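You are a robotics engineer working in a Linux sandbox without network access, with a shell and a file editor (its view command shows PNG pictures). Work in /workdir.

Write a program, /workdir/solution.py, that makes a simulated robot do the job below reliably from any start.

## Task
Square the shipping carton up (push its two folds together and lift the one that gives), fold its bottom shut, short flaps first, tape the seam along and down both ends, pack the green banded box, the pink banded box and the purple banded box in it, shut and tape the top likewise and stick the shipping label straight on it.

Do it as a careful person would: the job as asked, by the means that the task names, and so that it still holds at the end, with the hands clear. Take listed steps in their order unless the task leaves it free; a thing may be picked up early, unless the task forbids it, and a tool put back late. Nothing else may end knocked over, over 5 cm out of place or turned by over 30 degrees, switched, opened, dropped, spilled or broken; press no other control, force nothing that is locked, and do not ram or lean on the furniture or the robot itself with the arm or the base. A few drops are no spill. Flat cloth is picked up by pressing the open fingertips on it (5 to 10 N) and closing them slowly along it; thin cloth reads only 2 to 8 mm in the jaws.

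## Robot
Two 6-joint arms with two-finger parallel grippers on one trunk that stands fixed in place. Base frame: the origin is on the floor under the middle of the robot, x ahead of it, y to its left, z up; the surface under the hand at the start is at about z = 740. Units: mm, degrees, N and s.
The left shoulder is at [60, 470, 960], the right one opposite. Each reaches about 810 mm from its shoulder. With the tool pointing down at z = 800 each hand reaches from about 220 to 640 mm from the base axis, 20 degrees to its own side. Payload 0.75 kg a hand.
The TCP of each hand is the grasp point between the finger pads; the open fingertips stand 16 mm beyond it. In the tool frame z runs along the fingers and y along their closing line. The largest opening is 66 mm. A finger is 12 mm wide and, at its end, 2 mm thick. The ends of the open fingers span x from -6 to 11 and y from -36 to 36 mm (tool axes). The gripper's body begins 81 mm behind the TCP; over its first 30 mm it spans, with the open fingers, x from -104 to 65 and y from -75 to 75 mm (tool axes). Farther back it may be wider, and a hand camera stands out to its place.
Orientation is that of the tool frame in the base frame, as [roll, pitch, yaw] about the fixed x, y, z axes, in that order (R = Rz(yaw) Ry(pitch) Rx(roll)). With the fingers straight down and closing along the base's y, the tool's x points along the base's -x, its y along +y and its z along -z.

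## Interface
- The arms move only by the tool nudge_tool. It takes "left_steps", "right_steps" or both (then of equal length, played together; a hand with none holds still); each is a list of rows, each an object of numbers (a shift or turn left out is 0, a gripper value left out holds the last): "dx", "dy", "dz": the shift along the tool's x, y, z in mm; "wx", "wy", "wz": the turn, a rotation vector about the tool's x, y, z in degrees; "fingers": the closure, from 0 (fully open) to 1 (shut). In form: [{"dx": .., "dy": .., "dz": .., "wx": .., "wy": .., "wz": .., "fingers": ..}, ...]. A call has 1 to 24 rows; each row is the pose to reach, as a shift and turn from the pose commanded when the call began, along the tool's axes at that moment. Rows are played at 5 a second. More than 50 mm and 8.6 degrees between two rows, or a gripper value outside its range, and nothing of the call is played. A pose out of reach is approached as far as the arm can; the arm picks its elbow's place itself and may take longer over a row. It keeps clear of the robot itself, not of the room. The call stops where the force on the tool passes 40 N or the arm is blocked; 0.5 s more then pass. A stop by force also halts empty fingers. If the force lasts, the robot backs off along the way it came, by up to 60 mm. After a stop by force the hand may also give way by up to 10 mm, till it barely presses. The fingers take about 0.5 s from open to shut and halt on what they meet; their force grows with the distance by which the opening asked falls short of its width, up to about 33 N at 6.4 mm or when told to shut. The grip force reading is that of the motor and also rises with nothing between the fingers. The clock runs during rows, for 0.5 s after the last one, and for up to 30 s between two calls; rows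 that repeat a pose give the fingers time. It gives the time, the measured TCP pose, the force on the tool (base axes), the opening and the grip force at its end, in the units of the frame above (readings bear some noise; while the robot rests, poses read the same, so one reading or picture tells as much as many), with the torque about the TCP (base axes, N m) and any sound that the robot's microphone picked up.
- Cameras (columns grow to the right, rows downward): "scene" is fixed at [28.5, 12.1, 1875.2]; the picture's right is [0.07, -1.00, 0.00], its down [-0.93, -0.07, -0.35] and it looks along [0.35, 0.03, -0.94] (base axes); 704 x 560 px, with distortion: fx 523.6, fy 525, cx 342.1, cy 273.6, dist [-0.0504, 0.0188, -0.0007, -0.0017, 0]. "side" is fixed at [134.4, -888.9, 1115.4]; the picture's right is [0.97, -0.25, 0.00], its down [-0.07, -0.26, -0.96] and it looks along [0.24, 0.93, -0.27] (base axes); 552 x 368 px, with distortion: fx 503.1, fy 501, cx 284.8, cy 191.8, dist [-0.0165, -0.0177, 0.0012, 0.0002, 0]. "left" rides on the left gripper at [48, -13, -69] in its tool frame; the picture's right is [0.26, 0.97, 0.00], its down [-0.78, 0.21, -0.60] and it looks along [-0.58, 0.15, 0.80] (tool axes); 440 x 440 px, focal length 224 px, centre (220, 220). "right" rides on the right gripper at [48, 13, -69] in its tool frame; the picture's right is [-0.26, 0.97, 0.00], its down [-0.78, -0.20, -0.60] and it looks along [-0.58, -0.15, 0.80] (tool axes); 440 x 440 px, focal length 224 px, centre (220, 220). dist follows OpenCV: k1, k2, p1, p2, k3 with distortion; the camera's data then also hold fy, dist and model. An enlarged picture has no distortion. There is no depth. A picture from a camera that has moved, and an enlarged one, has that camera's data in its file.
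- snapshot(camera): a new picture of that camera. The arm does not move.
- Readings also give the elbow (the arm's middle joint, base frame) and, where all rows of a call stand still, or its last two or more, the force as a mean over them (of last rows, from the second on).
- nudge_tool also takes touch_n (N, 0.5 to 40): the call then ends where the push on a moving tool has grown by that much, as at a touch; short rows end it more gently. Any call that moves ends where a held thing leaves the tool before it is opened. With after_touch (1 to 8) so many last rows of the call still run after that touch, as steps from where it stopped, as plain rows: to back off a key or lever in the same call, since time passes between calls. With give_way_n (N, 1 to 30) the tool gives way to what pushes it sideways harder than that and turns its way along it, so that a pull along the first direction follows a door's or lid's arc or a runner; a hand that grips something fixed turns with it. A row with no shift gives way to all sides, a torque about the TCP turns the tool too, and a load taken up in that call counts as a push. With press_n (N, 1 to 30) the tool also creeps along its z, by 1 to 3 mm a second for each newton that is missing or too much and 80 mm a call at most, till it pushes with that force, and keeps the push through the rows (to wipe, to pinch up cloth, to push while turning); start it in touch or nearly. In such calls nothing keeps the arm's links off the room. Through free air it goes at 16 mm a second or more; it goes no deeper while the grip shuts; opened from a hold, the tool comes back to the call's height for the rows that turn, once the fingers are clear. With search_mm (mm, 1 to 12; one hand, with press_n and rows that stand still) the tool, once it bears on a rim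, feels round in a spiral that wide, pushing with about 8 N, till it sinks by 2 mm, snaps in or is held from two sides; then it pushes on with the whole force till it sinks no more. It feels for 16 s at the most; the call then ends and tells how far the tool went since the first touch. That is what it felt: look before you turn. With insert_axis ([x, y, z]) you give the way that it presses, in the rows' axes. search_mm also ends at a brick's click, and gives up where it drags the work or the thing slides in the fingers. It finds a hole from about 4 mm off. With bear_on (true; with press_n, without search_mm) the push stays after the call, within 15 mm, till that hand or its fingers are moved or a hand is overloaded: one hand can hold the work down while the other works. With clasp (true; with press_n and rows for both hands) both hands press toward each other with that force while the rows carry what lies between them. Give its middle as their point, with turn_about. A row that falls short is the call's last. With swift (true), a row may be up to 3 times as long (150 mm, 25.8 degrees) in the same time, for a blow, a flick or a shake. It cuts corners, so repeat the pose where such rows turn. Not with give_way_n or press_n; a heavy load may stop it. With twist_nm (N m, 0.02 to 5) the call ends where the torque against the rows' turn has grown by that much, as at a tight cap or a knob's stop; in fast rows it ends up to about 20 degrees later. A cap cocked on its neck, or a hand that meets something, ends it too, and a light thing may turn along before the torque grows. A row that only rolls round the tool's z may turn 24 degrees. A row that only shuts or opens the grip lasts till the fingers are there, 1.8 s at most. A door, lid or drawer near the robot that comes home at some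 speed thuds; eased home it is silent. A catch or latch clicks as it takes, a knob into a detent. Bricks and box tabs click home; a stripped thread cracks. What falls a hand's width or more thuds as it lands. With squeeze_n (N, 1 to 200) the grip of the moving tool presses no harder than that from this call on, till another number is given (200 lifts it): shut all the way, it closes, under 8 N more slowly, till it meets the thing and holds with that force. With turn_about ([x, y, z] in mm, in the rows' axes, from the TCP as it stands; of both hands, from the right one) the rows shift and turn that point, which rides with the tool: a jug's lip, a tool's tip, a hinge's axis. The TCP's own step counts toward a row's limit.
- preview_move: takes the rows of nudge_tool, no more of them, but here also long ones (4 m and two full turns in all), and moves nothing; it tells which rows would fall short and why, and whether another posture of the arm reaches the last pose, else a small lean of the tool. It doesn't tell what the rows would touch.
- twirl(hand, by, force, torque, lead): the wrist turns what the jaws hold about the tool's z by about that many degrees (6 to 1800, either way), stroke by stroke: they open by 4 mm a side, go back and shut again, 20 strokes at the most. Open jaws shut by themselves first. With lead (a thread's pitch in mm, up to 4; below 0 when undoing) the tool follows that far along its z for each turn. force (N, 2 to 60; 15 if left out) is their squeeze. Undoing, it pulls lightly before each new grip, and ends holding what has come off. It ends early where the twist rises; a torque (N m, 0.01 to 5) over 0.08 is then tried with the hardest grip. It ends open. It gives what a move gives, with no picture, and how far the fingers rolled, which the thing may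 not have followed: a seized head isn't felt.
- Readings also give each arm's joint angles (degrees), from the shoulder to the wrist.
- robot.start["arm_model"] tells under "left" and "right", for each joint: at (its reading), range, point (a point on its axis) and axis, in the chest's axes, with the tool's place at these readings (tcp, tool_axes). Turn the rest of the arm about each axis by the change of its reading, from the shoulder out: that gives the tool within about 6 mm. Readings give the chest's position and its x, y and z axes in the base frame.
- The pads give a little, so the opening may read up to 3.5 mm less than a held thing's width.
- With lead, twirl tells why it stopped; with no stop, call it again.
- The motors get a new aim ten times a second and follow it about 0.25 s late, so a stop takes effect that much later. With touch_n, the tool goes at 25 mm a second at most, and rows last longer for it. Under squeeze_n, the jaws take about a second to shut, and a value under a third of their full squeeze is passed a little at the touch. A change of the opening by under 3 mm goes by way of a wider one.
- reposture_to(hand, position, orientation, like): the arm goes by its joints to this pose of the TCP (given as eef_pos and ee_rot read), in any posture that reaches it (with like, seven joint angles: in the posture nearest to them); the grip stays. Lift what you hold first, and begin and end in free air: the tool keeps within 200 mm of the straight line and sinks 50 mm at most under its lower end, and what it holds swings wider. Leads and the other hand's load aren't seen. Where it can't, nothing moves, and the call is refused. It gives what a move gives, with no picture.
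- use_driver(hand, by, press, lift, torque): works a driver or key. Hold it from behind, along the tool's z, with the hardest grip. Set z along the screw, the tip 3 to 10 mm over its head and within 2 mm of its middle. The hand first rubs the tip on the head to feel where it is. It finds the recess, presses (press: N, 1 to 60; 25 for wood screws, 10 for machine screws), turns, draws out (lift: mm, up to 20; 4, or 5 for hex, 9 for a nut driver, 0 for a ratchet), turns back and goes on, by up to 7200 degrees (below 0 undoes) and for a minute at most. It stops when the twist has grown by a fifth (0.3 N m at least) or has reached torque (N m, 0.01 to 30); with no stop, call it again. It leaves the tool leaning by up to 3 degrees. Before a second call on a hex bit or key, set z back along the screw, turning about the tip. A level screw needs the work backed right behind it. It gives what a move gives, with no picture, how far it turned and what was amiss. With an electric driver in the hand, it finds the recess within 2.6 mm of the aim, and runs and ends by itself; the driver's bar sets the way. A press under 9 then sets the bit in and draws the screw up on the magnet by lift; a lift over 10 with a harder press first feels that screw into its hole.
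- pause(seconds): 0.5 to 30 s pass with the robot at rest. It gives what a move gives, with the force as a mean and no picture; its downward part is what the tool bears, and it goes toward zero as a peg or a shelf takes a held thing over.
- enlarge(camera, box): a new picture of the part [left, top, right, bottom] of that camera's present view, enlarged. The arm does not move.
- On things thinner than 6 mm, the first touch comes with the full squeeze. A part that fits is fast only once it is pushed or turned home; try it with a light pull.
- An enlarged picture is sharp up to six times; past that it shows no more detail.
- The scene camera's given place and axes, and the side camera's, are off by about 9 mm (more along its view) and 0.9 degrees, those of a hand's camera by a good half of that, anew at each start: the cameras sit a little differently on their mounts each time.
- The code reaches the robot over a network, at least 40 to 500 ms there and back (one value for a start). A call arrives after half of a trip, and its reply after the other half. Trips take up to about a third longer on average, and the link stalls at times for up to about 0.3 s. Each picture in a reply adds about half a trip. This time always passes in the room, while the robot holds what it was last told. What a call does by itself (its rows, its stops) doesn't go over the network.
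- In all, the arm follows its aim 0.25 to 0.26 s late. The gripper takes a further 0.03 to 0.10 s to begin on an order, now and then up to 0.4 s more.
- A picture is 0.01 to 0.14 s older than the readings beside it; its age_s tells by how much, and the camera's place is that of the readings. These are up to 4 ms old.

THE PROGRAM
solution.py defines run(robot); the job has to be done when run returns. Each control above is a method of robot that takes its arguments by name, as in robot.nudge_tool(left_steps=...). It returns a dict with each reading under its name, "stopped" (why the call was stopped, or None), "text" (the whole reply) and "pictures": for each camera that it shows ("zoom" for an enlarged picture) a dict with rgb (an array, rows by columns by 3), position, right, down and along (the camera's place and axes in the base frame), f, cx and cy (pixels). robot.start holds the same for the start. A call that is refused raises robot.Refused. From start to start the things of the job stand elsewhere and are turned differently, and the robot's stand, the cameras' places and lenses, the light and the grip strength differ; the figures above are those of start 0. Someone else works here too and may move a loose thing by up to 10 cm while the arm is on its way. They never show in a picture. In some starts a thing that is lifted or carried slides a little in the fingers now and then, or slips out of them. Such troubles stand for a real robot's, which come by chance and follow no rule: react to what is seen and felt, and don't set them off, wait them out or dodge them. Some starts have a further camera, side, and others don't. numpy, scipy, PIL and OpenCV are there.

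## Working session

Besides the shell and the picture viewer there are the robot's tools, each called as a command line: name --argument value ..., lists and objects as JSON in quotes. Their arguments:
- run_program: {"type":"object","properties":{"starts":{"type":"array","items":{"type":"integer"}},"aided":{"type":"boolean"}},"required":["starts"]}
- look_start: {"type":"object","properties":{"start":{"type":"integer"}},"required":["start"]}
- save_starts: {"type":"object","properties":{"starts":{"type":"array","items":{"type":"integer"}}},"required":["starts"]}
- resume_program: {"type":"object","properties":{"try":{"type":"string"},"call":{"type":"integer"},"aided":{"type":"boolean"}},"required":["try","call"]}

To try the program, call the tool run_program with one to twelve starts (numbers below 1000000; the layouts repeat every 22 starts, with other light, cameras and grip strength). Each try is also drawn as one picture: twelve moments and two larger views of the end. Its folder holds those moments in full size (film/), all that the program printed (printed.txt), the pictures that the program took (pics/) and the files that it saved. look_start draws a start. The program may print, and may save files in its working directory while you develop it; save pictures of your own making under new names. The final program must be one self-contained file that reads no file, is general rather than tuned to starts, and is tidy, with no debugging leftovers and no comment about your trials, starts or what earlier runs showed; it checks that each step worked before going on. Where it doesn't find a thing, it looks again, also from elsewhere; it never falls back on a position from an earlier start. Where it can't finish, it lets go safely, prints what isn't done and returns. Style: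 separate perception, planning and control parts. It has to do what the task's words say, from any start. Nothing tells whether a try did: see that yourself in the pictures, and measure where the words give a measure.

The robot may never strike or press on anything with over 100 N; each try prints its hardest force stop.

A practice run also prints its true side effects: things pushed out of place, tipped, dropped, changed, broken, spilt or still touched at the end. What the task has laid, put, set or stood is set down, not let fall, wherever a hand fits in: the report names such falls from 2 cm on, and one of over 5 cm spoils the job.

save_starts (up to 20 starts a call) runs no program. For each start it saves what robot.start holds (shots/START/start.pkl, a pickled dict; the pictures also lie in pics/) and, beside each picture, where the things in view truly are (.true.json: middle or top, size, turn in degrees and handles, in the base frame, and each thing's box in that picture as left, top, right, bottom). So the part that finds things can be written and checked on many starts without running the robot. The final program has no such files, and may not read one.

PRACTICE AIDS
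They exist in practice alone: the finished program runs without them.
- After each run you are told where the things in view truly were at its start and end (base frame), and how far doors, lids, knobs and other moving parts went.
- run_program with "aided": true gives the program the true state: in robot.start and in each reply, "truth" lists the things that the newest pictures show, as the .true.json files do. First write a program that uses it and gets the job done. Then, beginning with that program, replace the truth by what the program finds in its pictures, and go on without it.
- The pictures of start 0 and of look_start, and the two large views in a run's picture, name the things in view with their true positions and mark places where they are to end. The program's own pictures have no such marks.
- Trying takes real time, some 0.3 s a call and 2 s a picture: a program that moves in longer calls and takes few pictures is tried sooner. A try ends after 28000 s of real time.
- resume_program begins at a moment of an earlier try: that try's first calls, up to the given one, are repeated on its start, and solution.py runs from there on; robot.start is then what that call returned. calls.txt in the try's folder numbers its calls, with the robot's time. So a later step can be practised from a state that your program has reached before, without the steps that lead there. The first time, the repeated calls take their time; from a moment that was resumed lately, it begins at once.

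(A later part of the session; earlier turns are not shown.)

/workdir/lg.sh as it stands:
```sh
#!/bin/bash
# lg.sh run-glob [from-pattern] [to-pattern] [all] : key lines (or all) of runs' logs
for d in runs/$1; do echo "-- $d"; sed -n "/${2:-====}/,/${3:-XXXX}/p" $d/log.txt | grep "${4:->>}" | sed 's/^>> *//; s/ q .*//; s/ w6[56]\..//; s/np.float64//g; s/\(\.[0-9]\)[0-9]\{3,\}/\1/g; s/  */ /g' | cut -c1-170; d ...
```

```bash
cd /workdir && cat src/d_planning.py
```

```text
# ---------------------------------------------------------------------------
# Planning: where the hands go
# ---------------------------------------------------------------------------
class Stop:
    """A waypoint: a pose, a finger closure, and a push (N) that the point `at` (tool frame) is to exert there."""

    def __init__(self, pose, fingers=None, push=(0, 0, 0), at=(0, 0, TIP)):
        self.pose, self.fingers, self.push, self.at = pose, fingers, np.array(push, float), np.array(at, float)

    def toward(self, other, t):
        return Stop(self.pose.toward(other.pose, t), other.fingers, self.push + (other.push - self.push) * t, other.at)

    def shifted(self, d):
        return Stop(self.pose.shifted(d), self.fingers, self.push, self.at)


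SIDE = {"left": 1.0, "right": -1.0}
REST = {h: tip_at((320, s * 320, 1080), aim(-s * 50, 70)) for h, s in SIDE.items()}       # beside the carton
TUCKED = {h: tip_at((150, s * 190, 1010), aim(-s * 72, 85)) for h, s in SIDE.items()}     # out of the scene camera's way
# The tool's azimuth, pitch and roll, and the camera's distance, for the views that calibrate each arm
CALIBRATION_VIEWS = {
    "left": ((-100, 30, -150, 340), (-80, 30, 180, 340), (-160, 105, -150, 270), (0, 60, -60, 340),
             (20, 30, 180, 340), (-20, 30, 180, 340), (100, 105, -90, 270), (-120, 75, -30, 270)),
    "right": ((120, 60, 60, 340), (80, 60, -90, 340), (0, 45, 150, 270), (20, 30, 180, 340),
              (0, 30, 180, 340), (-160, 105, 180, 270), (100, 45, 180, 270), (80, 30, 180, 340))}


def looking_at(point, R, mount, distance):
    """The TCP pose with these axes whose camera has the point a little above its picture's middle."""
    return Pose(point - R @ (mount @ (unit((0, -0.25, 1)) * distance)), R)


def closure(width):
    return 1 - width / 66.0


def touch(frame, point, normal, R, force=0.0, width=0.0):
    """The shut fingertips, or one of the open ones, pressing on a point of a face (all given in a frame)."""
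    contact = vec(4.5, width / 2 + 1 if width else 0, TIP)
    clear = np.abs(R.T @ normal) @ vec(6.5, 1 if width else 2, 0)
    return Stop(frame @ Pose(point + normal * clear - R @ contact, R), closure(width), -frame.R @ normal * force, contact)


def flap_spot(out, angle, reach, side, gap=0.0):
    """A point of an upper flap's outer face and its normal; `out` points from the carton's middle to the flap's wall."""
    half, hinge = (HALF_LENGTH, SHORT_HINGE) if out[0] else (HALF_WIDTH, LONG_HINGE)
    normal = out * cos(angle) + Z * sin(angle)
    along = Z * cos(angle) - out * sin(angle)
    return out * (half + CARD / 2) + Z * hinge + along * reach + normal * (CARD / 2 + gap) + np.cross(Z, out) * side, normal


# -- Squaring
FLAT_HEIGHTS = {"left": 10.0, "right": 12.5}            # of the flat carton's upper face, above the table
TABLE_FRICTION = 0.4


def on_flat(place, force=0.0, lift=0.0):
    """Both fingertips on the flat carton at an (x, y, azimuth)."""
    frame = level(place[0], place[1], TABLE, place[2])
    return tuple(touch(frame, vec(s * 125, 0, FLAT_HEIGHTS[h] + lift), Z, rot_z(-place[2]) @ aim(-s * 90, 75), force)
                 for h, s in SIDE.items())


FLAT_RIM = np.vstack([block(np.linspace(-204, 204, 25), (-149, 149), (TABLE,)),
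                      block((-204, 204), np.linspace(-149, 149, 19), (TABLE,))])


def flat_room(places, round_it):
    """How far the flat carton stays from the things round it, at each of these (x, y, azimuth)."""
    rims = np.array([level(x, y, 0, azimuth) @ FLAT_RIM for x, y, azimuth in places])
    return np.min([thing.distance(rims) for thing in round_it], axis=0)


def dragging(start, end, round_it, force):
    """Pairs of waypoints that slide the flat carton past the things round it, against the table's friction."""
    def route(via):
        return np.vstack([np.linspace(start[:3], via, 5), np.linspace(via, end, 5)[1:]])

    def merit(places):
        length = np.linalg.norm(np.diff(places, axis=0) * (1, 1, 2.5), axis=1).sum()
        return np.minimum(flat_room(places, round_it), 8).sum() - 0.05 * length
    vias = (start[:3] + end) / 2 + block(range(-40, 41, 20), range(-40, 41, 20), (-12, -6, 0, 6, 12))
    pairs = [on_flat(place, force) for place in max(map(route, vias), key=merit)]
    for before, after in zip(pairs, pairs[1:]):
        for a, b in zip(before, after):
            way = b.pose.p - a.pose.p
            b.push += TABLE_FRICTION * force * way / (np.linalg.norm(way) + 1)
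    return pairs[1:]


class Squaring:
    """The fingertips at the two folds of a flat carton. Lengths run from the middle of the wall that stays down."""

    LEFT_FOLD, RIGHT_FOLD = 126.0, -287.0
    END = vec(378, -10, 90)             # where the carton is slid to while it opens
    HEIGHTS = {"left": TABLE + 3.5, "right": TABLE + 8.3}

    def __init__(self, place):
        self.frame = level(place[0], place[1], 0, place[2]) @ Pose((HALF_WIDTH, 0, 0))

    def finger(self, hand, along, height, pitch, push=(0, 0), slid=0.0):
        frame = self.frame.toward(level(*self.END[:2], 0, self.END[2]), slid)
        pose = frame @ tip_at((along, 0, height), aim(90 + 90 * SIDE[hand], pitch))
        return Stop(pose, 1, frame.R @ vec(push[0], 0, push[1]))

    def at_folds(self, heights, out=0.0, force=0.0, rise=0.0):
        """Pushing the folds together, the right one raised by `rise`."""
        span = np.sqrt((self.LEFT_FOLD - self.RIGHT_FOLD) ** 2 - (rise + 7 * (rise > 0)) ** 2)
        pitch = np.interp(rise, (0, 20, 45, 70), (75, 72, 66, 64))
        return (self.finger("left", self.LEFT_FOLD + out, heights["left"], 90, (-force, 0)),
                self.finger("right", self.LEFT_FOLD - span - out, heights["right"] + rise, pitch, (force, 0)))

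    def beside_folds(self, force):
        """Pressing on the table just outside the folds."""
        return (self.finger("left", self.LEFT_FOLD + 9, TABLE + 1.2, 90, (0, -force)),
                self.finger("right", self.RIGHT_FOLD - 9, TABLE + 3.3, 75, (0, -force)))

    def opened(self, angle, force, out=0.0):
        """The walls at this angle to each other; past square the carton rolls over its right lower edge."""
        slid = np.interp(angle, (35, 62), (0, 1))
        reach = np.interp(angle, (60, 85), (165, 153))
        left_pitch, right_pitch = np.interp(angle, (40, 75), (88, 46)), np.interp(angle, (30, 88), (64, 60))
        roll = max(0, angle - 92)
        wall = angle - roll
        edge = vec(-HALF_LENGTH, TABLE + 4)
        left = edge + 2 * HALF_LENGTH * vec(cos(roll), sin(roll)) + (4 + out, 11 * cos(left_pitch) - 2.5 + out)
        off = 4 * vec(sin(wall), cos(wall)) if reach < 160 else vec(3, 0)
        right = edge + reach * vec(-cos(wall), sin(wall)) - off - (out, 0)
        push = unit(right - left) * force
        return self.finger("left", *left, left_pitch, push, slid), self.finger("right", *right, right_pitch, -push, slid)


def skin(solids):
    """Corners of the solids and points between them."""
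    return np.vstack([(solid[:, None] + solid[None]).reshape(-1, 3) / 2 for solid in solids])


def squaring_place(round_it):
    """The place for the flat carton, near the middle between the arms, that leaves it and the hands most room."""
    hand = np.unique(skin(hand_solids(0)).round(), axis=0)
    plan = Squaring((0, 0, 0))
    left, right = (stop.pose @ hand for stop in plan.at_folds(plan.HEIGHTS, out=9))
    tall = [thing for thing in round_it if thing.high[2] > BOARDS]
    places = block(range(358, 429, 10), range(0, 71, 5), range(72, 109, 6))

    def room(points):
        points = np.array([level(x, y, 0, azimuth) @ points for x, y, azimuth in places])
        return np.min([thing.distance(points) for thing in tall], axis=0)
    tightest = np.min([room(left) + 6, room(right) + 4, flat_room(places, round_it) + 2], axis=0)
    offside = 0.03 * np.hypot(places[:, 0] - 378, places[:, 1] - 30) + 0.1 * abs(places[:, 2] - 90)
    return places[np.argmax(np.minimum(tightest, 16) - offside)]


# -- Moving the carton between the hands
FOLDING_PLACE, PACKING_PLACE, TAPING_PLACE = vec(385, 20, 90), vec(360, 95, 90), vec(355, -25, 148)
TURNING_PLACE = vec(375, 25, 90)
END_WALL = HALF_LENGTH + CARD + 1


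def carrying(pose, force=0.0, out=0.0, lift=0.0):
    """The shut fingertips on the two short walls of the standing carton, above its centre of gravity."""
    turn = (heading(pose.R[:, 0]), (90, 148))
    axes = {"left": aim(np.interp(*turn, (-90, -52)), 61), "right": aim(np.interp(*turn, (90, 113)), 53)}
    return tuple(Stop(tip_at(pose @ vec(s * (END_WALL + out), 0, 32 + lift), axes[h]), 1, -s * force * pose.R[:, 0])
                 for h, s in SIDE.items())


class Turn:
    """A way to turn the carton about its length, with spread fingers on a spot of each short wall.

    The stages tell the angle turned, the height of the carton's middle and the hands' pitch about their fingertips.
    """

    def __init__(self, roll, spot, fingers, stages):
        self.roll, self.spot, self.fingers, self.stages = roll, spot, fingers, stages

    def hands(self, pose, stage, force=0.0, out=0.0, lift=0.0):
        """`pose` is the level frame at the carton's middle."""
        angle, _, pitch = self.stages[stage]
        frame = pose.shifted(Z * lift) @ Pose(R=rot_x(angle))
        return tuple(Stop(frame @ tip_at((s * (END_WALL + out), *self.spot), rot_x(self.roll) @ aim(90 + 90 * s, pitch)),
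                          self.fingers, -s * force * pose.R[:, 0]) for s in SIDE.values())

    def path(self, start, end, force):
        poses = [start.toward(end, (angle / self.stages[-1][0]) ** 2) for angle, _, _ in self.stages]
        return [self.hands(pose, k, force, lift=self.stages[k][1] - pose.p[2]) for k, pose in enumerate(poses)]


# The open sleeve shears at a touch, so the fingers that stand it up are spread across it as well as along it
STAND_UP = Turn(45, (20, 25), 0.1, ((0, 840, 45), (15, 876, 40), (30, 904, 25), (60, 928, -8), (90, 903, -30)))
TURN_OVER = Turn(180, (0, -28), 0.45, ((0, 914, -43), (-10, 935, -40), (-45, 935, -25), (-90, 935, 0), (-135, 935, 25),
                                       (-150, 935, 31), (-170, 870, 40), (-180, 826, 55)))


# -- Folding
def on_short_flaps(pose, angle, force=0.0, gap=0.0, reach=None):
    """Both hands from the robot's side on the short flaps; they follow them well into the empty carton."""
    reach = reach or np.interp(angle, (30, 60, 135), (60, 50, 32))
    R, spread = aim(-90, np.interp(angle, (30, 100), (65, 80))), np.interp(angle, (95, 135), (8, 0))
    return tuple(touch(pose, *flap_spot(s * X, angle, reach, -s * 8, gap), rot_y(s * spread) @ R, force)
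                 for s in SIDE.values())


def on_far_flap(pose, angle, force=0.0, gap=0.0):
    return touch(pose, *flap_spot(-Y, angle, 64, 42, gap), aim(165, 35), force)


def on_near_flap(pose, angle, force=0.0, gap=0.0):
    R = aim(-50, 62) if pose.p[2] < TABLE + FLAP else aim(-35, 45)
    return touch(pose, *flap_spot(Y, angle, 64, 35, gap), R, force)


def on_long_flaps(pose, angle, force=0.0, gap=0.0):
    return on_far_flap(pose, angle, force, gap), on_near_flap(pose, angle, force, gap)


def on_left_flap(pose, angle, force=0.0, gap=0.0, roll=0.0, width=66.0, side_force=0.0):
    """One finger of the open left hand on the short flap; rolled, the other finger draws the near long flap in."""
    reach = np.interp(angle, (30, 90), (46, 36))
    stop = touch(pose, *flap_spot(X, angle, reach, 42, gap), aim(180, 30, -roll), force, width)
    return Stop(stop.pose, stop.fingers, stop.push - pose.R @ Y * side_force, stop.at)


def on_right_flap(pose, angle, force=0.0, gap=0.0):
    return touch(pose, *flap_spot(-X, angle, 46, 25, gap), aim(0, 30), force)


# -- Taping
GUN_GRIP = Pose((-51, -20.5, 25), aim(0, 58, 180))      # the TCP in the gun's frame
GUN_WEIGHT, GUN_CENTRE = 2.6, vec(20, -12, 29)
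ON_END, ON_TOP = HALF_LENGTH + CARD + ROLLER_RADIUS, LID + ROLLER_RADIUS     # where the roller's axle runs


def raising_gun(gun, grip, clear=0.0):
    """TCP poses that stand the lying gun up on its nose, and one in the air from which it reaches the carton."""
    gun = gun.turned(rot_z(min(0, 10 - heading(gun.R[:, 0]))), gun.p)       # keeps the wrist from going straight
    nose, azimuth = gun @ NOSE, heading(gun.R[:, 0])

    def held(pitch, yaw, at):
        R = rot_z(yaw) @ rot_y(pitch)
        return Pose(at - R @ NOSE, R) @ grip
    pivot = [held(60 * t, azimuth - (azimuth + 15) * t * t, nose + X * (470 - nose[0]) * t + Z * clear * min(1, 3 * t))
             for t in np.linspace(0, 1, 7)]
    return pivot, held(70, -60, vec(460, nose[1] + 10, BOARDS + 64))


def rolling(pose, grip, x, z, lean, push=(0, 0), y=0.0):
    """The gun over the carton's seam with its roller at (x, z), the handle leaning back by `lean`."""
    forward_axis = -(sin(lean) * X + cos(lean) * Z)
    R = np.c_[forward_axis, np.cross(Y, forward_axis), Y]
    gun = pose @ Pose(vec(x, y, z) - R @ ROLLER, R)
    return Stop(gun @ grip, None, pose.R @ vec(push[0], 0, push[1]), grip.inverse() @ ROLLER)


def astride_seam(pose, height, force=0.0):
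    """The open left hand with one finger on each long flap."""
    return Stop(pose @ tip_at((25, 0, LID + 2 + height), aim(180, 55)), 0, -Z * force)


def beside_seam(pose, height, force=0.0):
    return Stop(pose @ tip_at((30, -58, LID + 3 + height), aim(115, 40)), 1, -Z * force)


# -- Packing
BOX_WEIGHT = 2.0
BOX_GRIP = Pose((14, 0, 102), aim(0, 74))       # the TCP in a box's frame
SLOTS = (-1, 1, 0)              # along the carton: the two outer boxes go in first


def box_frame(place):
    """A box's frame, with x the way along it that points away from the left shoulder."""
    outward = heading(place[:2] - SHOULDER["left"][:2])
    return level(place[0], place[1], BOARDS, outward + wrap(place[2] - outward, 180))


def box_grasp(box):
    """The TCP on a standing box; the hand leans a little where the arm would be stretched or near the wall."""
    def strain(pose):
        reach = np.linalg.norm(pose @ (Z * -WRIST) - SHOULDER["left"])
        return max(reach - 585, 0) + max((pose @ np.vstack(hand_solids(66)))[:, 1].max() - 618, 0)
    poses = [box @ Pose(BOX_GRIP.p, rot_x(lean) @ BOX_GRIP.R) for lean in sorted(range(-8, 9), key=abs)]
    return min(poses, key=strain)


def eased(hand, pose):
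    """A pose, leant toward the shoulder about the TCP as far as it takes to leave the elbow bent."""
    axis = unit(np.cross(pose.p - SHOULDER[hand], Z))
    for lean in range(0, 40, 2):
        leant = pose.turned(from_rotvec(axis * lean), pose.p)
        if np.linalg.norm(leant @ (Z * -WRIST) - SHOULDER[hand]) < 580:
            break
    return leant


def in_slot(pose, grip, slot, height, dip=0.0, back=0.0, tilt=15.0):
    """A box above its slot. It dips its far corner to pass the flaps, and tilts its foot toward the carton's end."""
    box = Pose((back, 0, height)).turned(rot_y(-dip), vec(back - BOX[0] / 2, 0, height))
    box = box.turned(rot_x(slot * tilt), vec(0, -BOX[1] / 2 * slot, height))
    return pose @ level((84 if tilt else 70) * slot, 0, 2 * CARD - LID, -90) @ box @ grip


# -- Labelling
LABEL_PLACE = Pose((0, 42, LID))                # on the near long flap, its long side along the seam
PINCH = 20 - LABEL[0] / 2                       # how far from the label's middle the fingertips reach


def pinching(frame, x, z, pitch, width):
    """The fingers, one above the other, at a point over a label's middle line."""
    R = aim(0, pitch, 90)
    return Stop(frame @ Pose(vec(x, 0, z) - R @ vec(4.5, 0, TIP), R), closure(width))


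def dabbing(frame, x, height, force=0.0):
    """The half-open left hand on the label."""
    return Stop(touch(frame, vec(x, 0, height), Z, aim(165, 60)).pose, 0.45, -Z * force)
```

```bash
cd /workdir && cat src/e_motion.py
```

```text
# ---------------------------------------------------------------------------
# Control: moving the arms
# ---------------------------------------------------------------------------
STIFFNESS = vec(68.0, 265.0, 260.0, 40.0, 60.0, 10.4)     # N m a radian, from the waist to the wrist


class Arm:
    """One arm: where it is told to be, where it is, and what its joints' offsets and friction are."""

    def __init__(self, name, reply):
        self.name = name
        self.base = Pose()                                          # how the arm's foot stands off its stated place
        self.offset = np.zeros(6)                                   # true angles less read angles
        self.drag = np.c_[np.zeros(6), [0.15, 0.55, 0.45, 0.25, 0.3, 0.25]]   # droop and friction band
        self.drag_cov = np.tile(np.diag([0.3, 0.03]), (6, 1, 1))
        self.way = np.zeros(6)
        self.load, self.load_at = 0.0, np.zeros(3)                  # weight held (N), and where (tool frame)
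        self.read(reply)
        self.resync()

    def read(self, reply):
        rpy = reply[self.name + "_ee_rot"]
        self.reading = Pose(reply[self.name + "_eef_pos"], rot_z(rpy[2]) @ rot_y(rpy[1]) @ rot_x(rpy[0]))
        angles = np.delete(np.array(reply[self.name + "_joint angles"], float), 2)
        finer = inverse(self.name, self.reading, angles)
        self.angles = finer if finer is not None and np.abs(finer - angles).max() < 0.5 else angles
        self.force = np.array(reply[self.name + "_ft_force"], float)
        self.width = reply[self.name + "_gripper_width"]

    def resync(self):
        self.command, self.command_angles = self.reading, self.angles
        self.aim, self.goal_angles = Stop(self.pose), self.angles + self.offset

    def correct(self, base, offset):
        self.base, self.offset, self.goal_angles = base, offset, self.goal_angles + offset - self.offset
        self.aim = Stop(self.forward(self.goal_angles))

    def forward(self, angles):
        return self.base @ forward(self.name, angles)

    def inverse(self, pose, near=None):
        return inverse(self.name, self.base.inverse() @ pose, near)

    def margin(self, pose):
        """How far (degrees) the joints stay within their ranges at a pose."""
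        angles = self.inverse(pose)
        return joint_margin(None if angles is None else angles - self.offset)

    def swing(self, start, end):
        """The most that a joint turns between two poses."""
        first = self.inverse(start)
        last = None if first is None else self.inverse(end, first)
        return 0.0 if last is None else np.abs(last - first).max()

    @property
    def goal(self):
        return self.aim.pose

    @property
    def pose(self):
        return self.forward(self.angles + self.offset)

    @property
    def tip(self):
        return self.pose @ vec(0, 0, TIP)

    def commands(self, stops, free):
        """For each stop the (goal angles, way, command angles) that make up for offsets, friction and give."""
        out, way = [], self.way.copy()
        last = self.angles + self.offset if free else self.goal_angles
        near = self.goal_angles
        for stop in stops:
            pose = stop.pose
            near = self.inverse(pose, near)
            if joint_margin(None if near is None else near - self.offset) < 1.0:
                raise Trouble("the %s arm cannot reach %s" % (self.name, np.round(pose.p)))
            moves = np.abs(near - last) > 0.06
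            way = np.where(moves, np.sign(near - last), way)
            last = np.where(moves, near, last)
            torque = (stop.push @ jacobian(self.name, near, pose @ stop.at)
                      + self.load * Z @ jacobian(self.name, near, pose @ self.load_at))
            give = np.degrees(torque / 1000 / STIFFNESS)
            out.append((near, way, near - self.offset - self.drag[:, 0] + way * self.drag[:, 1] + give))
        return out

    def learn(self, before):
        """After a move through free air, refine the droop and friction of the joints that moved."""
        error = self.angles - self.command_angles
        for j in np.flatnonzero((np.abs(self.angles - before) > 0.15) & (np.abs(error) < 2.5)):
            H = vec(1, -self.way[j])
            P = self.drag_cov[j] + np.diag([0.02, 0.0005])
            gain = P @ H / (H @ P @ H + 0.03)
            self.drag[j] += gain * (error[j] - H @ self.drag[j])
            self.drag_cov[j] = P - np.outer(gain, H @ P)
        self.drag[:, 1] = np.clip(self.drag[:, 1], 0.0, 1.0)


class Motion:
    """Plays paths of true poses. A waypoint is a Pose or a Stop."""

    ROWS = 24

    def __init__(self, robot):
        self.robot = robot
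        self.reply = robot.start
        self.arms = {h: Arm(h, robot.start) for h in HANDS}
        self.left, self.right = self.arms["left"], self.arms["right"]

    def take(self, reply):
        self.reply = reply
        for arm in self.arms.values():
            arm.read(reply)
            if reply.get("stopped"):
                arm.resync()
        return reply

    def spread(self, paths, step, turn):
        """Cut the waypoints of one or both hands into rows that are played together."""
        rows = {h: [] for h in paths}
        at = {h: self.arms[h].aim for h in paths}
        for points in zip(*paths.values()):
            points = {h: w if isinstance(w, Stop) else Stop(w) for h, w in zip(paths, points)}
            gaps = np.array([at[h].pose.gap(w.pose) + (np.linalg.norm(w.push - at[h].push),
                                                       self.arms[h].swing(at[h].pose, w.pose)) for h, w in points.items()])
            n = max(1, int(np.ceil((gaps / (step, turn, 2.0, 14.0)).max() - 1e-6)))
            for h, stop in points.items():
                rows[h] += [at[h].toward(stop, (k + 1) / n) for k in range(n)]
                at[h] = stop
        return rows

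    def move(self, left=None, right=None, step=30.0, turn=6.0, free=True):
        """Follow the waypoints; `free` tells that nothing is touched."""
        paths = {h: w if isinstance(w, list) else [w] for h, w in zip(HANDS, (left, right)) if w is not None}
        rows = self.spread(paths, step, turn)
        for h in rows:
            self.arms[h].commands(rows[h], free)
        count = len(next(iter(rows.values())))
        for first in range(0, count, self.ROWS):
            if not self.play({h: r[first:first + self.ROWS] for h, r in rows.items()}, free):
                raise Trouble("the robot stopped (%s)" % self.reply["stopped"])

    def together(self, pairs, **options):
        """Move both hands along (left, right) pairs of waypoints."""
        self.move([pair[0] for pair in pairs], [pair[1] for pair in pairs], **options)

    def play(self, rows, free):
        plans, steps = {}, {}
        for h, hand_rows in rows.items():
            arm = self.arms[h]
            plans[h] = arm.commands(hand_rows, free)
            steps[h + "_steps"], previous = [], arm.command
            for (_, _, angles), stop in zip(plans[h], hand_rows):
                target = forward(h, angles)
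                excess = max(np.array(previous.gap(target)) / (49.0, 8.4))
                previous = previous.toward(target, 1 / excess) if excess > 1 else target
                change = arm.command.inverse() @ previous
                row = dict(zip(("dx", "dy", "dz", "wx", "wy", "wz"), map(float, np.r_[change.p, to_rotvec(change.R)])))
                if stop.fingers is not None:
                    row["fingers"] = float(stop.fingers)
                steps[h + "_steps"].append(row)
            plans[h] = plans[h][-1] + (previous, arm.angles)
        reply = self.take(self.robot.nudge_tool(**steps))
        if reply["stopped"]:
            return False
        for h, (goal_angles, way, angles, command, before) in plans.items():
            arm = self.arms[h]
            arm.aim, arm.goal_angles, arm.way = rows[h][-1], goal_angles, way
            arm.command, arm.command_angles = command, angles
            if h + " hand out of reach" in reply["text"]:
                arm.resync()
            elif free:
                arm.learn(before)
        return True

    def sweep(self, hand, pose, count=8, flipped=False):
        """Waypoints on which the joints go evenly to a pose, with the wrist bent its usual way or the other."""
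        arm = self.arms[hand]
        start, end = arm.goal_angles, arm.inverse(pose)
        if end is None:
            raise Trouble("the %s arm cannot reach %s" % (hand, np.round(pose.p)))
        if flipped:
            end = wrap(flip_wrist(end))
        return [arm.forward(start + (end - start) * (k + 1) / count) for k in range(count)]

    def settle(self, hands, within=1.2, tries=3):
        """In free air, correct the hands till their tips are that close to where they were sent."""
        for _ in range(tries):
            off = {h: [self.arms[h].goal] * 2 for h in hands
                   if np.linalg.norm(self.arms[h].goal @ vec(0, 0, TIP) - self.arms[h].tip) > within}
            if not off:
                return
            self.move(**off)

    def bear(self, **stops):
        """Press on the surfaces at these stops; tells for each hand the shift from where its surface was expected."""
        shifts = {h: np.zeros(3) for h in stops}
        for _ in range(6):
            self.move(**{h: stop.shifted(shifts[h]) for h, stop in stops.items()}, step=6, free=False)
            sinking = []
            for h, stop in stops.items():
                way = unit(stop.push)
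                sinking.append(way @ (self.arms[h].pose @ stop.at - self.arms[h].goal @ stop.at))
                shifts[h] += way * sinking[-1]
            if np.abs(sinking).max() < 0.7:
                break
        return shifts

    def grip(self, hand, fingers):
        """Move only the fingers; tells the opening."""
        self.take(self.robot.nudge_tool(**{hand + "_steps": [{"fingers": float(fingers)}] * 3}))
        return self.arms[hand].width

    def wait(self, seconds):
        self.take(self.robot.pause(seconds=seconds))

    def travel(self, fingers=None, **targets):
        """Take one or both hands through free air to these poses or stops, by their joints."""
        stops = {h: w if isinstance(w, Stop) else Stop(w, fingers) for h, w in targets.items()}
        self.move(**{h: [Stop(pose, stop.fingers) for pose in self.sweep(h, stop.pose)] for h, stop in stops.items()},
                  step=45, turn=8)


class Eyes:
    """Takes pictures and places their cameras truly."""

    def __init__(self, motion):
        self.motion = motion
        pictures = motion.robot.start["pictures"]
        self.whole = View(pictures["scene"], camera_pose(pictures["scene"]))
        self.scene_error = np.zeros(6)
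        self.mounts = {h: motion.arms[h].reading.inverse() @ camera_pose(pictures[h]) for h in HANDS}

    def arm_solids(self, hand):
        arm = self.motion.arms[hand]
        elbow, wrist, R = arm_points(hand, arm.angles + arm.offset)
        joints = (SHOULDER[hand], elbow, wrist, wrist + 90 * R[:, 2])
        knuckle = np.vstack([np.eye(3) * 55, np.eye(3) * -55, block(*[(-32, 32)] * 3)])
        return placed(arm.pose, hand_solids(arm.width)) + [np.vstack([a + knuckle, b + knuckle])
                                                           for a, b in zip(joints, joints[1:])]

    def scene(self, point, radius):
        """The scene camera's enlarged view of what lies within `radius` of a point."""
        middle = self.whole.project(np.array(point, float))
        half = radius * self.whole.focal / self.whole.depth(np.array(point, float))
        size = self.whole.hidden.shape[::-1]
        box = np.r_[np.clip(middle - half, 0, size), np.clip(middle + half, 0, size)]
        picture = self.motion.robot.enlarge(camera="scene", box=[int(v) for v in box])["pictures"]["zoom"]
        view = View(picture, nudged(camera_pose(picture), self.scene_error))
        view.hide(self.arm_solids("left") + self.arm_solids("right"), 4)
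        return view

    def hand(self, hand):
        arm = self.motion.arms[hand]
        view = View(self.motion.robot.snapshot(camera=hand)["pictures"][hand], arm.pose @ self.mounts[hand])
        view.hide(placed(arm.pose, hand_solids(arm.width)[:2]), 8)
        return view
```

```bash
cd /workdir && cat src/f_job.py
```

```text
# ---------------------------------------------------------------------------
# Control: the steps of the job
# ---------------------------------------------------------------------------
def named(pair):
    return dict(zip(HANDS, pair))


def shifted(pair, left, right):
    return pair[0].shifted(left), pair[1].shifted(right)


def apart(a, b):
    """How far two places (x, y, azimuth) differ, as the shift of a point 150 mm from their middle."""
    return np.linalg.norm(a[:2] - b[:2]) + 150 * abs(np.radians(wrap(a[2] - b[2], 180)))


class Job:
    def __init__(self, robot):
        self.motion = Motion(robot)
        self.eyes = Eyes(self.motion)
        self.left, self.right = self.motion.left, self.motion.right
        self.carton, self.place = SLEEVE, None
        self.boxes, self.gun, self.label = {}, None, None
        self.gun_grip = None

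    # -- Looking
    def calibrate(self):
        motion, eyes = self.motion, self.eyes
        motion.travel(0, **REST)
        scene = eyes.scene((400, 40, TABLE), 380)
        seen = locate(scene, flat_carton, (410, 40, 90), (30, 30, 5), 150, 48)
        scene = eyes.scene((*seen.numbers[:2], TABLE), 280)
        middle, shots = vec(*seen.numbers[:2], TABLE + 30), []
        for hand in HANDS:
            for *angles, distance in CALIBRATION_VIEWS[hand]:
                pose = looking_at(middle, aim(*angles), eyes.mounts[hand], distance)
                if motion.arms[hand].margin(pose) > 5:
                    motion.travel(**{hand: pose})
                    shots.append(HandShot(hand, eyes.hand(hand), motion.arms[hand].angles, eyes.mounts[hand]))
            motion.travel(**{hand: REST[hand]})
        flat, eyes.scene_error, errors, fitting = calibrate(scene, shots, seen.numbers)
        self.place = np.r_[flat, FLAT_SHEAR]
        for hand, (base, offset, mount) in errors.items():
            motion.arms[hand].correct(base, offset)
            eyes.mounts[hand] = nudged(eyes.mounts[hand], mount)
        log('>> cal', flat, '%.2f'%fitting, *[(h[0],e[0]@SHOULDER[h]-SHOULDER[h],e[1]) for h,e in errors.items()])

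    def survey(self):
        self.motion.travel(0, **TUCKED)
        view = self.eyes.scene((490, 440, 800), 300)
        for colour in BAND_TONES:
            guess, _ = spot_box(view, colour, (490, 440), 220)
            self.boxes[colour] = refine(view, box_model, guess, (10, 10, 5), ANY_COLOUR, (6, 4, 3)).numbers
        view = self.eyes.scene((420, -320, 780), 260)
        self.gun = locate(view, gun_model, (440, -270, 8), (20, 20, 5), 140, 32).numbers
        self.label = locate(view, label_model, (440, -410, 0), (20, 20, 5), 140, 32, BLUE).numbers
        self.motion.travel(**REST)

    def find_carton(self):
        """Measure the carton's place, which should be about as it was left; gives its frame."""
        for shift, turn in ((21, 8), (126, 32)):
            view = self.eyes.scene(self.carton.pose(self.place).p, 260 + shift)
            seen = locate_carton(view, self.carton, self.place, shift, turn)
            log('>>     seen', seen.numbers, '%.2f %.2f' % (seen.in_sight, seen.fitting))
            if seen.sure(0.3):
                self.place = seen.numbers
                return self.carton.pose(self.place)
        raise Trouble("the carton is not to be seen as it should be")

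    def close_on(self, approach):
        """Take both hands along approach(frame of the carton), a list of pairs; gives the frame."""
        pose = self.find_carton()
        for _ in range(3):
            before = self.place
            self.motion.travel(**named(approach(pose)[0]))
            pose = self.find_carton()
            if apart(before, self.place) < 15:
                break
        self.motion.together(approach(pose)[1:])
        self.motion.settle(HANDS, 2)
        return pose

    def rest(self):
        self.motion.travel(**REST)

    # -- Squaring
    def lay_out(self):
        """Slide the flat carton to where both hands can get at its folds."""
        motion = self.motion
        round_it = obstacles(self.boxes.values(), self.gun, self.label)
        target = squaring_place(round_it)
        log('>> target', target)
        for _ in range(3):
            self.find_carton()
            if apart(self.place, target) < 12:
                return
            self.close_on(lambda _: [on_flat(self.place, lift=130), on_flat(self.place, lift=12)])
            met = motion.bear(**named(on_flat(self.place, 7))).values()
            log('>> met', *met)
            motion.together([shifted(pair, *met) for pair in dragging(self.place, target, round_it, 6)], step=10, free=False)
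            motion.together([shifted(on_flat(target, 6), *met), on_flat(target, lift=8)], step=4, free=False)
            motion.together([on_flat(target, lift=130)])
            self.place = np.r_[target, FLAT_SHEAR]

    def open_sleeve(self):
        """Push the folds together and raise the right one till the walls part."""
        motion, heights, bias = self.motion, Squaring.HEIGHTS, 0.0
        for _ in range(5):
            self.close_on(lambda _: [Squaring(self.place).at_folds({h: TABLE + z for h in HANDS}, 9) for z in (140, 25)])
            plan = Squaring(self.place)
            met = motion.bear(**named(plan.beside_folds(8)))
            log('>> table', *met.values())
            table = {h: met[h][2] - (BOARDS - TABLE) * (met[h][2] > 2.8) for h in HANDS}
            wanted = {h: heights[h] + table[h] + bias * (h == "right") for h in HANDS}
            outcome = self.raise_fold(plan, wanted)
            if outcome == "open":
                return plan
            bias += -1.2 if outcome == "slipped" else 1.2
            motion.together([plan.at_folds(wanted, 0, 1, 12 * (outcome == "slipped"))], step=6, free=False)
            motion.together([plan.at_folds({h: TABLE + 25 for h in HANDS}, 9)], step=6, free=False)
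        raise Trouble("the carton does not open")

    def raise_fold(self, plan, wanted):
        motion, heights = self.motion, dict(wanted)
        for _ in range(3):
            motion.together([shifted(plan.at_folds(heights, 8), Z * 8, Z * 8), plan.at_folds(heights, 8),
                             plan.at_folds(heights, 0, 3)], step=4, free=False)
            errors = {h: motion.arms[h].tip[2] - wanted[h] for h in HANDS}
            log('>> height', wanted, errors)
            if abs(errors["right"]) < 0.8 and abs(errors["left"]) < 1.5:
                break
            heights = {h: heights[h] - errors[h] for h in HANDS}
        for rise, force in ((0, 7), (20, 9), (45, 11), (70, 12), (70, 15), (90, 18), (100, 20)):
            motion.together([plan.at_folds(heights, 0, force, rise)], step=6, turn=3, free=False)
            span = np.linalg.norm(self.left.tip - self.right.tip)
            log('>> rise', rise, force, 'span %.1f' % span)
            if span < 400 - rise / 3:
                return "slipped"
            if span < 405 and rise >= 45:
                return "open"
        return "stiff"

    def square(self):
        """Open the sleeve and bend it past square for as long as it takes to stay so."""
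        motion, plan = self.motion, self.open_sleeve()
        motion.together([plan.opened(*step) for step in ((35, 7), (44, 6), (53, 5), (62, 4), (75, 3), (90, 3))],
                        step=10, turn=4, free=False)
        self.place = np.r_[plan.END, 88]
        for seconds in (19, 5, 5):
            motion.together([plan.opened(angle, 3) for angle in range(90, 141, 10)], step=10, turn=4, free=False)
            motion.wait(seconds)
            motion.together([plan.opened(angle, 2) for angle in (130, 120, 110, 100)]
                            + [plan.opened(92, 0), plan.opened(92, 0, 20)], step=10, turn=4, free=False)
            self.find_carton()
            if self.place[3] > 80:
                motion.together([shifted(plan.opened(92, 0, 30), Z * 170, Z * 40)])
                return
        raise Trouble("the carton does not stay square")

    # -- Moving the carton between the hands
    def turn(self, turn, after, target, force):
        """Turn the carton between the hands into another state and set it down at an (x, y, azimuth)."""
        motion = self.motion
        pose = self.close_on(lambda pose: [turn.hands(pose, 0, out=45, lift=110), turn.hands(pose, 0, out=22)])
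        self.carton, self.place = after, np.r_[target, 180 - self.place[3]]
        end = after.pose(self.place)
        motion.together([turn.hands(pose, 0), turn.hands(pose, 0, force)], step=5, free=False)
        motion.together(turn.path(pose, end, force), step=10, turn=5, free=False)
        motion.together([turn.hands(end, -1, force, lift=-3), turn.hands(end, -1, lift=-3)], step=4, free=False)
        motion.together([turn.hands(end, -1, out=25)], step=8, free=False)
        motion.together([turn.hands(end, -1, out=45, lift=130)])
        self.rest()

    def carry(self, target, force, lift):
        motion = self.motion
        pose = self.close_on(lambda pose: [carrying(pose, out=38, lift=55), carrying(pose, out=22)])
        self.place = np.r_[target, self.place[3]]
        end = self.carton.pose(self.place)
        motion.together([carrying(pose), carrying(pose, force)], step=5, free=False)
        motion.together([carrying(pose.toward(end, t), force, lift=lift) for t in np.linspace(0, 1, 5)]
                        + [carrying(end, force, lift=-3), carrying(end, lift=-3)], step=10, turn=4, free=False)
        motion.together([carrying(end, out=25)], step=8, free=False)
        motion.together([carrying(end, out=38, lift=55)])
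        self.rest()

    # -- Folding
    def fold_bottom_shorts(self):
        """Bend the short flaps of the empty carton so far in that they stay level."""
        motion = self.motion
        pose = self.close_on(lambda pose: [on_short_flaps(pose, 0, gap=gap) for gap in (75, 32)])
        motion.together([on_short_flaps(pose, angle, np.interp(angle, (0, 90), (2, 4)))
                         for angle in np.linspace(0, 151, 11)], step=8, free=False)
        motion.wait(24)
        motion.together([on_short_flaps(pose, angle, 1, reach=34) for angle in (120, 100)]
                        + [on_short_flaps(pose, 70, reach=50), on_short_flaps(pose, 25, gap=30)], step=10, free=False)
        motion.together([on_short_flaps(pose, 10, gap=75)])
        self.carton = Carton(SHORTS_IN, self.carton.lower)
        self.rest()

    def fold_bottom_longs(self):
        def approach(pose):
            pair, along = on_long_flaps(pose, 0, gap=30), pose.R @ X
            return [shifted(pair, along * 150, along * -190), pair]
        pose = self.close_on(approach)
        self.motion.together([on_long_flaps(pose, angle, 4.5) for angle in range(0, 91, 15)], step=8, free=False)
        self.crease_longs(pose, 18)

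    def crease_longs(self, pose, seconds):
        """Keep the long flaps down so long that they stay well folded, and let go."""
        motion, along = self.motion, pose.R @ X
        motion.wait(seconds)
        clear = on_long_flaps(pose, 45, gap=30)
        motion.together([on_long_flaps(pose, 80, 1), on_long_flaps(pose, 60, 1), on_long_flaps(pose, 45), clear],
                        step=10, free=False)
        motion.together([shifted(clear, along * 150 + Z * 30, along * -170 + Z * 30)])
        self.carton = Carton(SPRUNG, self.carton.lower)
        self.rest()

    def fold_top(self):
        """Over the goods the short flaps cannot be overbent, so they are held down till a long flap lies on them."""
        motion = self.motion

        def on_shorts(pose, angle, force=0.0, gap=0.0):
            return on_left_flap(pose, angle, force, gap), on_right_flap(pose, angle, force, gap)
        pose = self.close_on(lambda pose: [shifted(on_shorts(pose, 0, gap=35), Z * 60 + pose.R @ X * 30, Z * 60),
                                           on_shorts(pose, 0, gap=35)])
        along = pose.R @ X
        motion.together([on_shorts(pose, angle, 3) for angle in range(0, 61, 15)]
                        + [on_shorts(pose, *step) for step in ((75, 4), (96, 8), (98, 13))], step=8, free=False)
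        for roll, width, side_force in ((48, 66, 0), (62, 54, 5), (68, 44, 5), (70, 34, 4)):
            motion.move(left=on_left_flap(pose, 98, 13, 0, roll, width, side_force), step=6, turn=5, free=False)
        near = on_near_flap(pose, 45, gap=25)
        motion.move(right=[on_right_flap(pose, 94, gap=3), on_right_flap(pose, 94, gap=30).shifted(along * -90),
                           pose @ tip_at((-160, 60, 140), aim(0, 62)), near.shifted(along * -70), near], step=20, free=False)
        motion.move(right=on_near_flap(pose, 58, 4), step=6, free=False)
        loose = on_left_flap(pose, 96, 0, 2, 70, 60)
        back = loose.shifted(loose.pose.R @ Z * -45)
        motion.move(left=[on_left_flap(pose, 98, 3, 0, 70, 50), loose, back, back.shifted(along * 60)], step=8, free=False)
        motion.move(right=[on_near_flap(pose, *step) for step in ((65, 4.5), (75, 4.5), (90, 4.5), (90, 12))],
                    step=8, free=False)
        far = on_far_flap(pose, 0, gap=25)
        motion.move(left=[far.shifted(along * 150), far])
        motion.settle(["left"], 2)
        motion.move(left=[on_far_flap(pose, angle, 4.5) for angle in range(0, 91, 15)], step=8, free=False)
        self.crease_longs(pose, 10)

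    # -- Taping
    def home_in(self, hand, numbers, viewpoint, find):
        """Measure a thing's place with a hand's camera, and follow it if it is not where it was seen before."""
        for _ in range(3):
            self.motion.travel(**{hand: viewpoint(numbers)})
            seen = find(self.eyes.hand(hand), numbers)
            log('>>     homed', numbers, seen.numbers, '%.2f %.2f' % (seen.in_sight, seen.fitting))
            if not seen.sure():
                break
            if apart(seen.numbers, numbers) < 20:
                return seen.numbers
            numbers = seen.numbers
        raise Trouble("a thing is not to be seen where it was")

    def take_gun(self):
        motion, arm = self.motion, self.right

        def frame(numbers):
            return level(numbers[0], numbers[1], BOARDS, numbers[2])
        gun = self.gun
        for height in (170, 80):
            gun = self.home_in("right", gun, lambda numbers: Stop((frame(numbers) @ GUN_GRIP).shifted(Z * height), 0.3),
                               lambda view, numbers: locate(view, gun_model, numbers, (20, 20, 5), 42, 12))
        self.gun, gun = gun, frame(gun)
        motion.move(right=(gun @ GUN_GRIP).shifted(Z * 50))
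        motion.settle(["right"])
        motion.move(right=gun @ GUN_GRIP, step=10)
        width = motion.grip("right", 1)
        log('>> gun width', width)
        if not 16 < width < 28:
            raise Trouble("the tape gun's handle was missed")
        self.gun_grip = gun.inverse() @ arm.pose
        log('>> grip', self.gun_grip.p, to_rotvec(GUN_GRIP.R.T @ self.gun_grip.R))
        self.eyes.hand("right")
        pivot, air = raising_gun(gun, self.gun_grip)
        arm.load, arm.load_at = 2.0, np.zeros(3)
        motion.move(right=pivot, step=12, turn=4, free=False)
        arm.load, arm.load_at = GUN_WEIGHT, self.gun_grip.inverse() @ GUN_CENTRE
        motion.move(right=air, step=15, turn=5)
        self.eyes.hand("right")

    def tape(self):
        """Roll the tape up one end, along the seam and down the other end while the left hand holds the flaps down."""
        motion, pose = self.motion, self.find_carton()

        def roll(*stops, step=5):
            motion.move(right=[rolling(pose, self.gun_grip, *stop) for stop in stops], step=step, turn=4, free=False)
        motion.move(right=rolling(pose, self.gun_grip, -195, 80, -10, y=60), step=15, turn=5)
        motion.travel(left=astride_seam(pose, 95))
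        motion.settle(["left"])
        motion.move(left=[astride_seam(pose, 32, 3), astride_seam(pose, 3, 8)], step=8, free=False)
        top = motion.bear(left=astride_seam(pose, 0, 14))["left"]
        log('>> top', top)
        self.carton = Carton(SHUT, self.carton.lower)
        motion.move(right=[rolling(pose, self.gun_grip, *stop) for stop in ((-165, 30, -10), (-160, 8, -15))], step=15)
        motion.settle(["right"])
        roll((-ON_END, 8, -15, (5, 0)), step=4)
        roll((-ON_END, 56, -15, (5, 0)))
        roll((-ON_END, 62, -15, (1.2, 0)), (-134, 80, -12, (1.2, 0)), (-116, 82, -10), step=4)
        lid = ON_TOP + motion.bear(right=rolling(pose, self.gun_grip, -114, ON_TOP, -10, (0, -6)))["right"][2]
        log('>> lid', lid)
        roll((-50, lid, -5, (0, -6)))
        motion.move(left=[astride_seam(pose, 0), astride_seam(pose, 40), beside_seam(pose, 31)], free=False)
        motion.bear(left=beside_seam(pose, top[2], 13))
        roll((20, lid, 16, (0, -6)))
        roll((110, lid, 40, (0, -6)))
        roll((120, lid + 1, 45, (0, -1)), (138, lid - 1, 52), (143, 60, 56), (141, 44, 56))
        roll((ON_END, 42, 56, (-5, 0)), step=4)
        roll((ON_END, -12, 56, (-5, 0)))
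        roll((160, 0, 50), (170, 120, 30), step=10)
        motion.move(right=rolling(pose, self.gun_grip, -60, 120, 0))
        motion.move(left=[beside_seam(pose, top[2]), beside_seam(pose, 70)], free=False)
        motion.travel(left=REST["left"])
        motion.move(right=rolling(pose, self.gun_grip, -195, 120, -10, y=40), step=15, turn=5)

    def put_gun_back(self):
        motion, arm = self.motion, self.right
        pivot, air = raising_gun(level(self.gun[0], self.gun[1], BOARDS, self.gun[2]), self.gun_grip, 4)
        motion.move(right=air, step=15, turn=5)
        self.eyes.hand("right")
        motion.move(right=pivot[-1].shifted(Z * 8), step=15, turn=5)
        motion.settle(["right"], 3)
        arm.load, arm.load_at = 2.0, np.zeros(3)
        motion.move(right=pivot[::-1], step=12, turn=4, free=False)
        arm.load = 0.0
        motion.move(right=[pivot[0].shifted(Z * -2)] * 2, free=False)
        motion.grip("right", 0.2)
        back = pivot[0].shifted(pivot[0].R @ Z * -48)
        motion.move(right=back, step=12)
        motion.move(right=back.shifted(Z * 110))
        self.gun_grip = None
        self.rest()

    # -- Packing
    def pack_box(self, colour, slot):
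        motion, arm, pose = self.motion, self.left, self.find_carton()

        def above(numbers, height):
            return eased("left", box_grasp(box_frame(numbers)).shifted(Z * height))
        found = self.home_in("left", self.boxes[colour], lambda numbers: Stop(above(numbers, 70), 0),
                             lambda view, numbers: locate(view, box_model, numbers, (10, 10, 3), 21, 4, ANY_COLOUR))
        grasp, grip = box_grasp(box_frame(found)), BOX_GRIP
        motion.move(left=grasp.shifted((Z - grasp.R @ Y * grasp.R[2, 1]) * 35))
        motion.settle(["left"])
        motion.move(left=grasp, step=8)
        motion.settle(["left"], 2, 1)
        width = motion.grip("left", 1)
        log('>> box width', width)
        if not 48 < width < 60:
            raise Trouble("the %s banded box was missed" % colour)
        arm.load, arm.load_at = BOX_WEIGHT, grip.inverse() @ (Z * BOX[2] / 2)
        motion.move(left=[above(found, 20), above(found, 130)], step=20, free=False)

        def at(*where, **how):
            return in_slot(pose, grip, slot, *where, **how)
        motion.move(left=[Pose((380, 340, 1078), at(0).R), at(222, 15, 12, 0)], turn=8)
        motion.settle(["left"], 2)
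        self.eyes.hand("left")
        motion.move(left=[at(190, 15, 12, 0), at(185, 15, -8, 0), at(180, 0, -8, 0)], step=8, turn=4, free=False)
        motion.move(left=[at(135, tilt=10), at(15)], step=15, free=False)
        motion.settle(["left"], 2, 1)
        arm.load = 0.0
        motion.move(left=[at(-3)] * 2, step=5, free=False)
        motion.grip("left", 0)
        back = at(0).shifted(at(0).R @ Z * -30)
        motion.move(left=[back, back.shifted(Z * 120)], step=12)
        motion.travel(left=REST["left"])

    def pack(self):
        for colour, slot in zip(BAND_TONES, SLOTS):
            self.pack_box(colour, slot)

    # -- Labelling
    def take_label(self):
        motion = self.motion

        def frame(numbers):
            return level(numbers[0], numbers[1], FEEDER_TOP, numbers[2])
        label = frame(self.home_in("right", self.label,
                                   lambda numbers: Stop(frame(numbers) @ tip_at((-20, 0, 90), aim(0, 70, 90)), 0.45),
                                   lambda view, numbers: locate(view, label_model, numbers, (20, 20, 5), 42, 12, BLUE)))
        pinch = pinching(label, PINCH, 0, 32, 36).pose
        before = pinch.shifted(label.R @ vec(-35, 0, 8))
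        motion.move(right=motion.sweep("right", before.shifted(label.R @ vec(20, 0, 60)), 16, flipped=True), turn=8)
        motion.move(right=before)
        motion.settle(["right"])
        motion.move(right=pinch, step=8)
        motion.settle(["right"])
        log('>> label width', motion.grip("right", 1))
        motion.move(right=[pinch.shifted(Z * 35), pinch.shifted(vec(-20, 0, 100))], step=6, free=False)
        self.eyes.hand("right")
        motion.move(right=motion.sweep("right", tip_at((450, -380, 990), aim(14, 65, 90)), 16), turn=8)

    def stick_label(self):
        """Lay the label's free end down first, dab it, let go and dab the rest."""
        motion, spot = self.motion, self.find_carton() @ LABEL_PLACE

        def dab(x):
            motion.move(left=dabbing(spot, x, 12), step=10, free=False)
            motion.bear(left=dabbing(spot, x, 0, 6))

        def lift(x):
            motion.move(left=[dabbing(spot, x, 0), dabbing(spot, x, 12)], step=8, free=False)
        motion.move(right=[tip_at((450, -250, 1000), aim(80, 55, 90)), pinching(spot, -22, 110, 32, 0)], turn=8)
        motion.move(right=pinching(spot, -20, 80, 32, 0))
        motion.settle(["right"])
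        self.eyes.hand("right")
        motion.move(right=[pinching(spot, *stop, 0) for stop in ((-19, 58, 32), (-30, 42, 30), (-42, 22, 27), (-47, 8, 25))],
                    step=5, free=False)
        motion.travel(left=dabbing(spot, 35, 50))
        dab(35)
        lift(35)
        dab(0)
        motion.move(right=[pinching(spot, -47, 12, 25, 8), pinching(spot, -47, 16, 25, 16)], step=3, free=False)
        motion.move(right=pinching(spot, -100, 16, 25, 16), step=4, free=False)
        motion.move(right=pinching(spot, -100, 30, 35, 16).shifted(vec(0, -90, 70)))
        lift(0)
        for x in (-25, -48):
            dab(x)
            lift(x)
        motion.move(left=dabbing(spot, -48, 70))
        self.rest()

    def stand(self): self.turn(STAND_UP, Carton(OPEN, OPEN), FOLDING_PLACE, 7)
    def over(self): self.carry(TAPING_PLACE, *((9, 4) if self.carton.lower == SHUT else (6, 10)))
    def back(self): self.carry(TURNING_PLACE, 6, 10)
    def flip(self): self.turn(TURN_OVER, Carton(OPEN, SHUT), PACKING_PLACE, 8)
    def last(self): self.find_carton(); self.eyes.scene(self.carton.pose(self.place).p, 170)
```

```bash
cd /workdir && ls runs | tail -12; ./lg.sh '055_*' '==== stand'
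```

```text
050_start14
051_start14
053_start0
053_start11
053_start14
054_start0
054_start14
054_start20
054_start8
055_start11
055_start14
055_start2
-- runs/055_start11
==== stand #79 t174
#80 true [389.5 -14.4 825. ] az 89.6 up [100 -1 0] th 80 
seen [383.6 -35.7 89.4 93.8] 0.88 0.98
#82 true [389.5 -14.4 825. ] az 89.6 up [100 -1 0] th 80 
seen [383.7 -36.8 89.5 94.5] 1.00 0.98
==== fold_bottom_shorts #93 t202
#94 true [401.4 21. 888.2] az 112.7 up [ 0 0 -100] th 65 
seen [396.9 18.8 112.4 115.3] 1.00 0.82
#96 true [401.5 21. 888.1] az 112.7 up [ 0 0 -100] th 65 
seen [397. 18.7 112.5 115.4] 0.99 0.88
==== fold_bottom_longs #105 t252
#106 true [399. 18.3 888. ] az 111.7 up [ 0 0 -100] th 88 leB=98 riB=98
seen [405.9 5.4 115.5 110.8] 1.00 0.24
#107 true [399. 18.3 888. ] az 111.7 up [ 0 0 -100] th 88 leB=98 riB=98
seen [406.8 0.3 115.2 109.3] 1.00 0.22
TROUBLE the carton is not to be seen as it should be
-- runs/055_start14
==== stand #81 t170
#82 true [378.3 -9.1 825.8] az 89.9 up [100 0 0] th 85 
seen [384.1 -8. 89.9 85.5] 1.00 1.00
#84 true [378.3 -9.1 825.8] az 89.9 up [100 0 0] th 85 
seen [384.2 -8. 90. 85.5] 1.00 1.00
==== fold_bottom_shorts #95 t197
#96 true [395.7 20. 888.2] az 89.4 up [ 0 0 -100] th 91 
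seen [403. 22.6 89.4 88.9] 1.00 0.78
#98 true [395.6 20. 888.1] az 89.4 up [ 0 0 -100] th 91 
seen [403.2 23.1 89.6 88.9] 1.00 0.76
==== fold_bottom_longs #107 t243
#108 true [398.1 24.4 888.1] az 89.6 up [ 0 0 -100] th 89 leB=96 riB=92
seen [405.9 27.2 89. 90.1] 1.00 0.84
#110 true [398.1 24.5 888. ] az 89.6 up [ 0 0 -100] th 89 leB=96 riB=92
seen [406.1 27.1 89.1 90.2] 1.00 0.81
==== over #116 t282
#117 true [372.6 8.6 888.1] az 123.4 up [ 0 0 -100] th 88 baB=6 frB=53 leB=96 riB=92
seen [432.9 14.1 87.2 88.8] 1.00 0.19
#118 true [372.6 8.6 888.1] az 123.4 up [ 0 0 -100] th 88 baB=6 frB=53 leB=96 riB=92
seen [388.1 14.2 119. 89.3] 1.00 0.46
TROUBLE the carton is not to be seen as it should be
-- runs/055_start2
==== stand #81 t178
#82 true [369.1 -10.4 825.5] az 88.6 up [100 -2 0] th 81 
seen [378.2 -13.5 88.4 81.9] 1.00 1.00
#84 true [369.1 -10.4 825.5] az 88.6 up [100 -2 0] th 81 
seen [378.2 -13.5 88.4 81.9] 1.00 1.00
==== fold_bottom_shorts #95 t206
#96 true [384.8 19.7 888.2] az 91.0 up [ 0 0 -100] th 89 
seen [396. 16.6 90.6 91.4] 1.00 0.74
#98 true [384.8 19.7 888.1] az 91.0 up [ 0 0 -100] th 89 
seen [396. 16.7 90.8 91.5] 1.00 0.74
==== fold_bottom_longs #107 t253
#108 true [388.3 18.5 888. ] az 90.6 up [ 0 0 -100] th 88 leB=96 riB=96
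seen [400.2 15.9 90. 91.1] 1.00 0.80
#110 true [388.3 18.4 888. ] az 90.6 up [ 0 0 -100] th 88 leB=96 riB=96
seen [400.4 15.9 90.1 91.2] 1.00 0.81
==== over #119 t296
#120 true [367.5 -0. 887.9] az 126.8 up [ 0 0 -100] th 88 baB=7 frB=53 leB=96 riB=96
seen [428.1 7.1 85.1 90.2] 1.00 0.21
#121 true [367.5 -0. 887.9] az 126.8 up [ 0 0 -100] th 88 baB=7 frB=53 leB=96 riB=96
seen [384.6 -0. 122.8 92.8] 1.00 0.41
TROUBLE the carton is not to be seen as it should be
```

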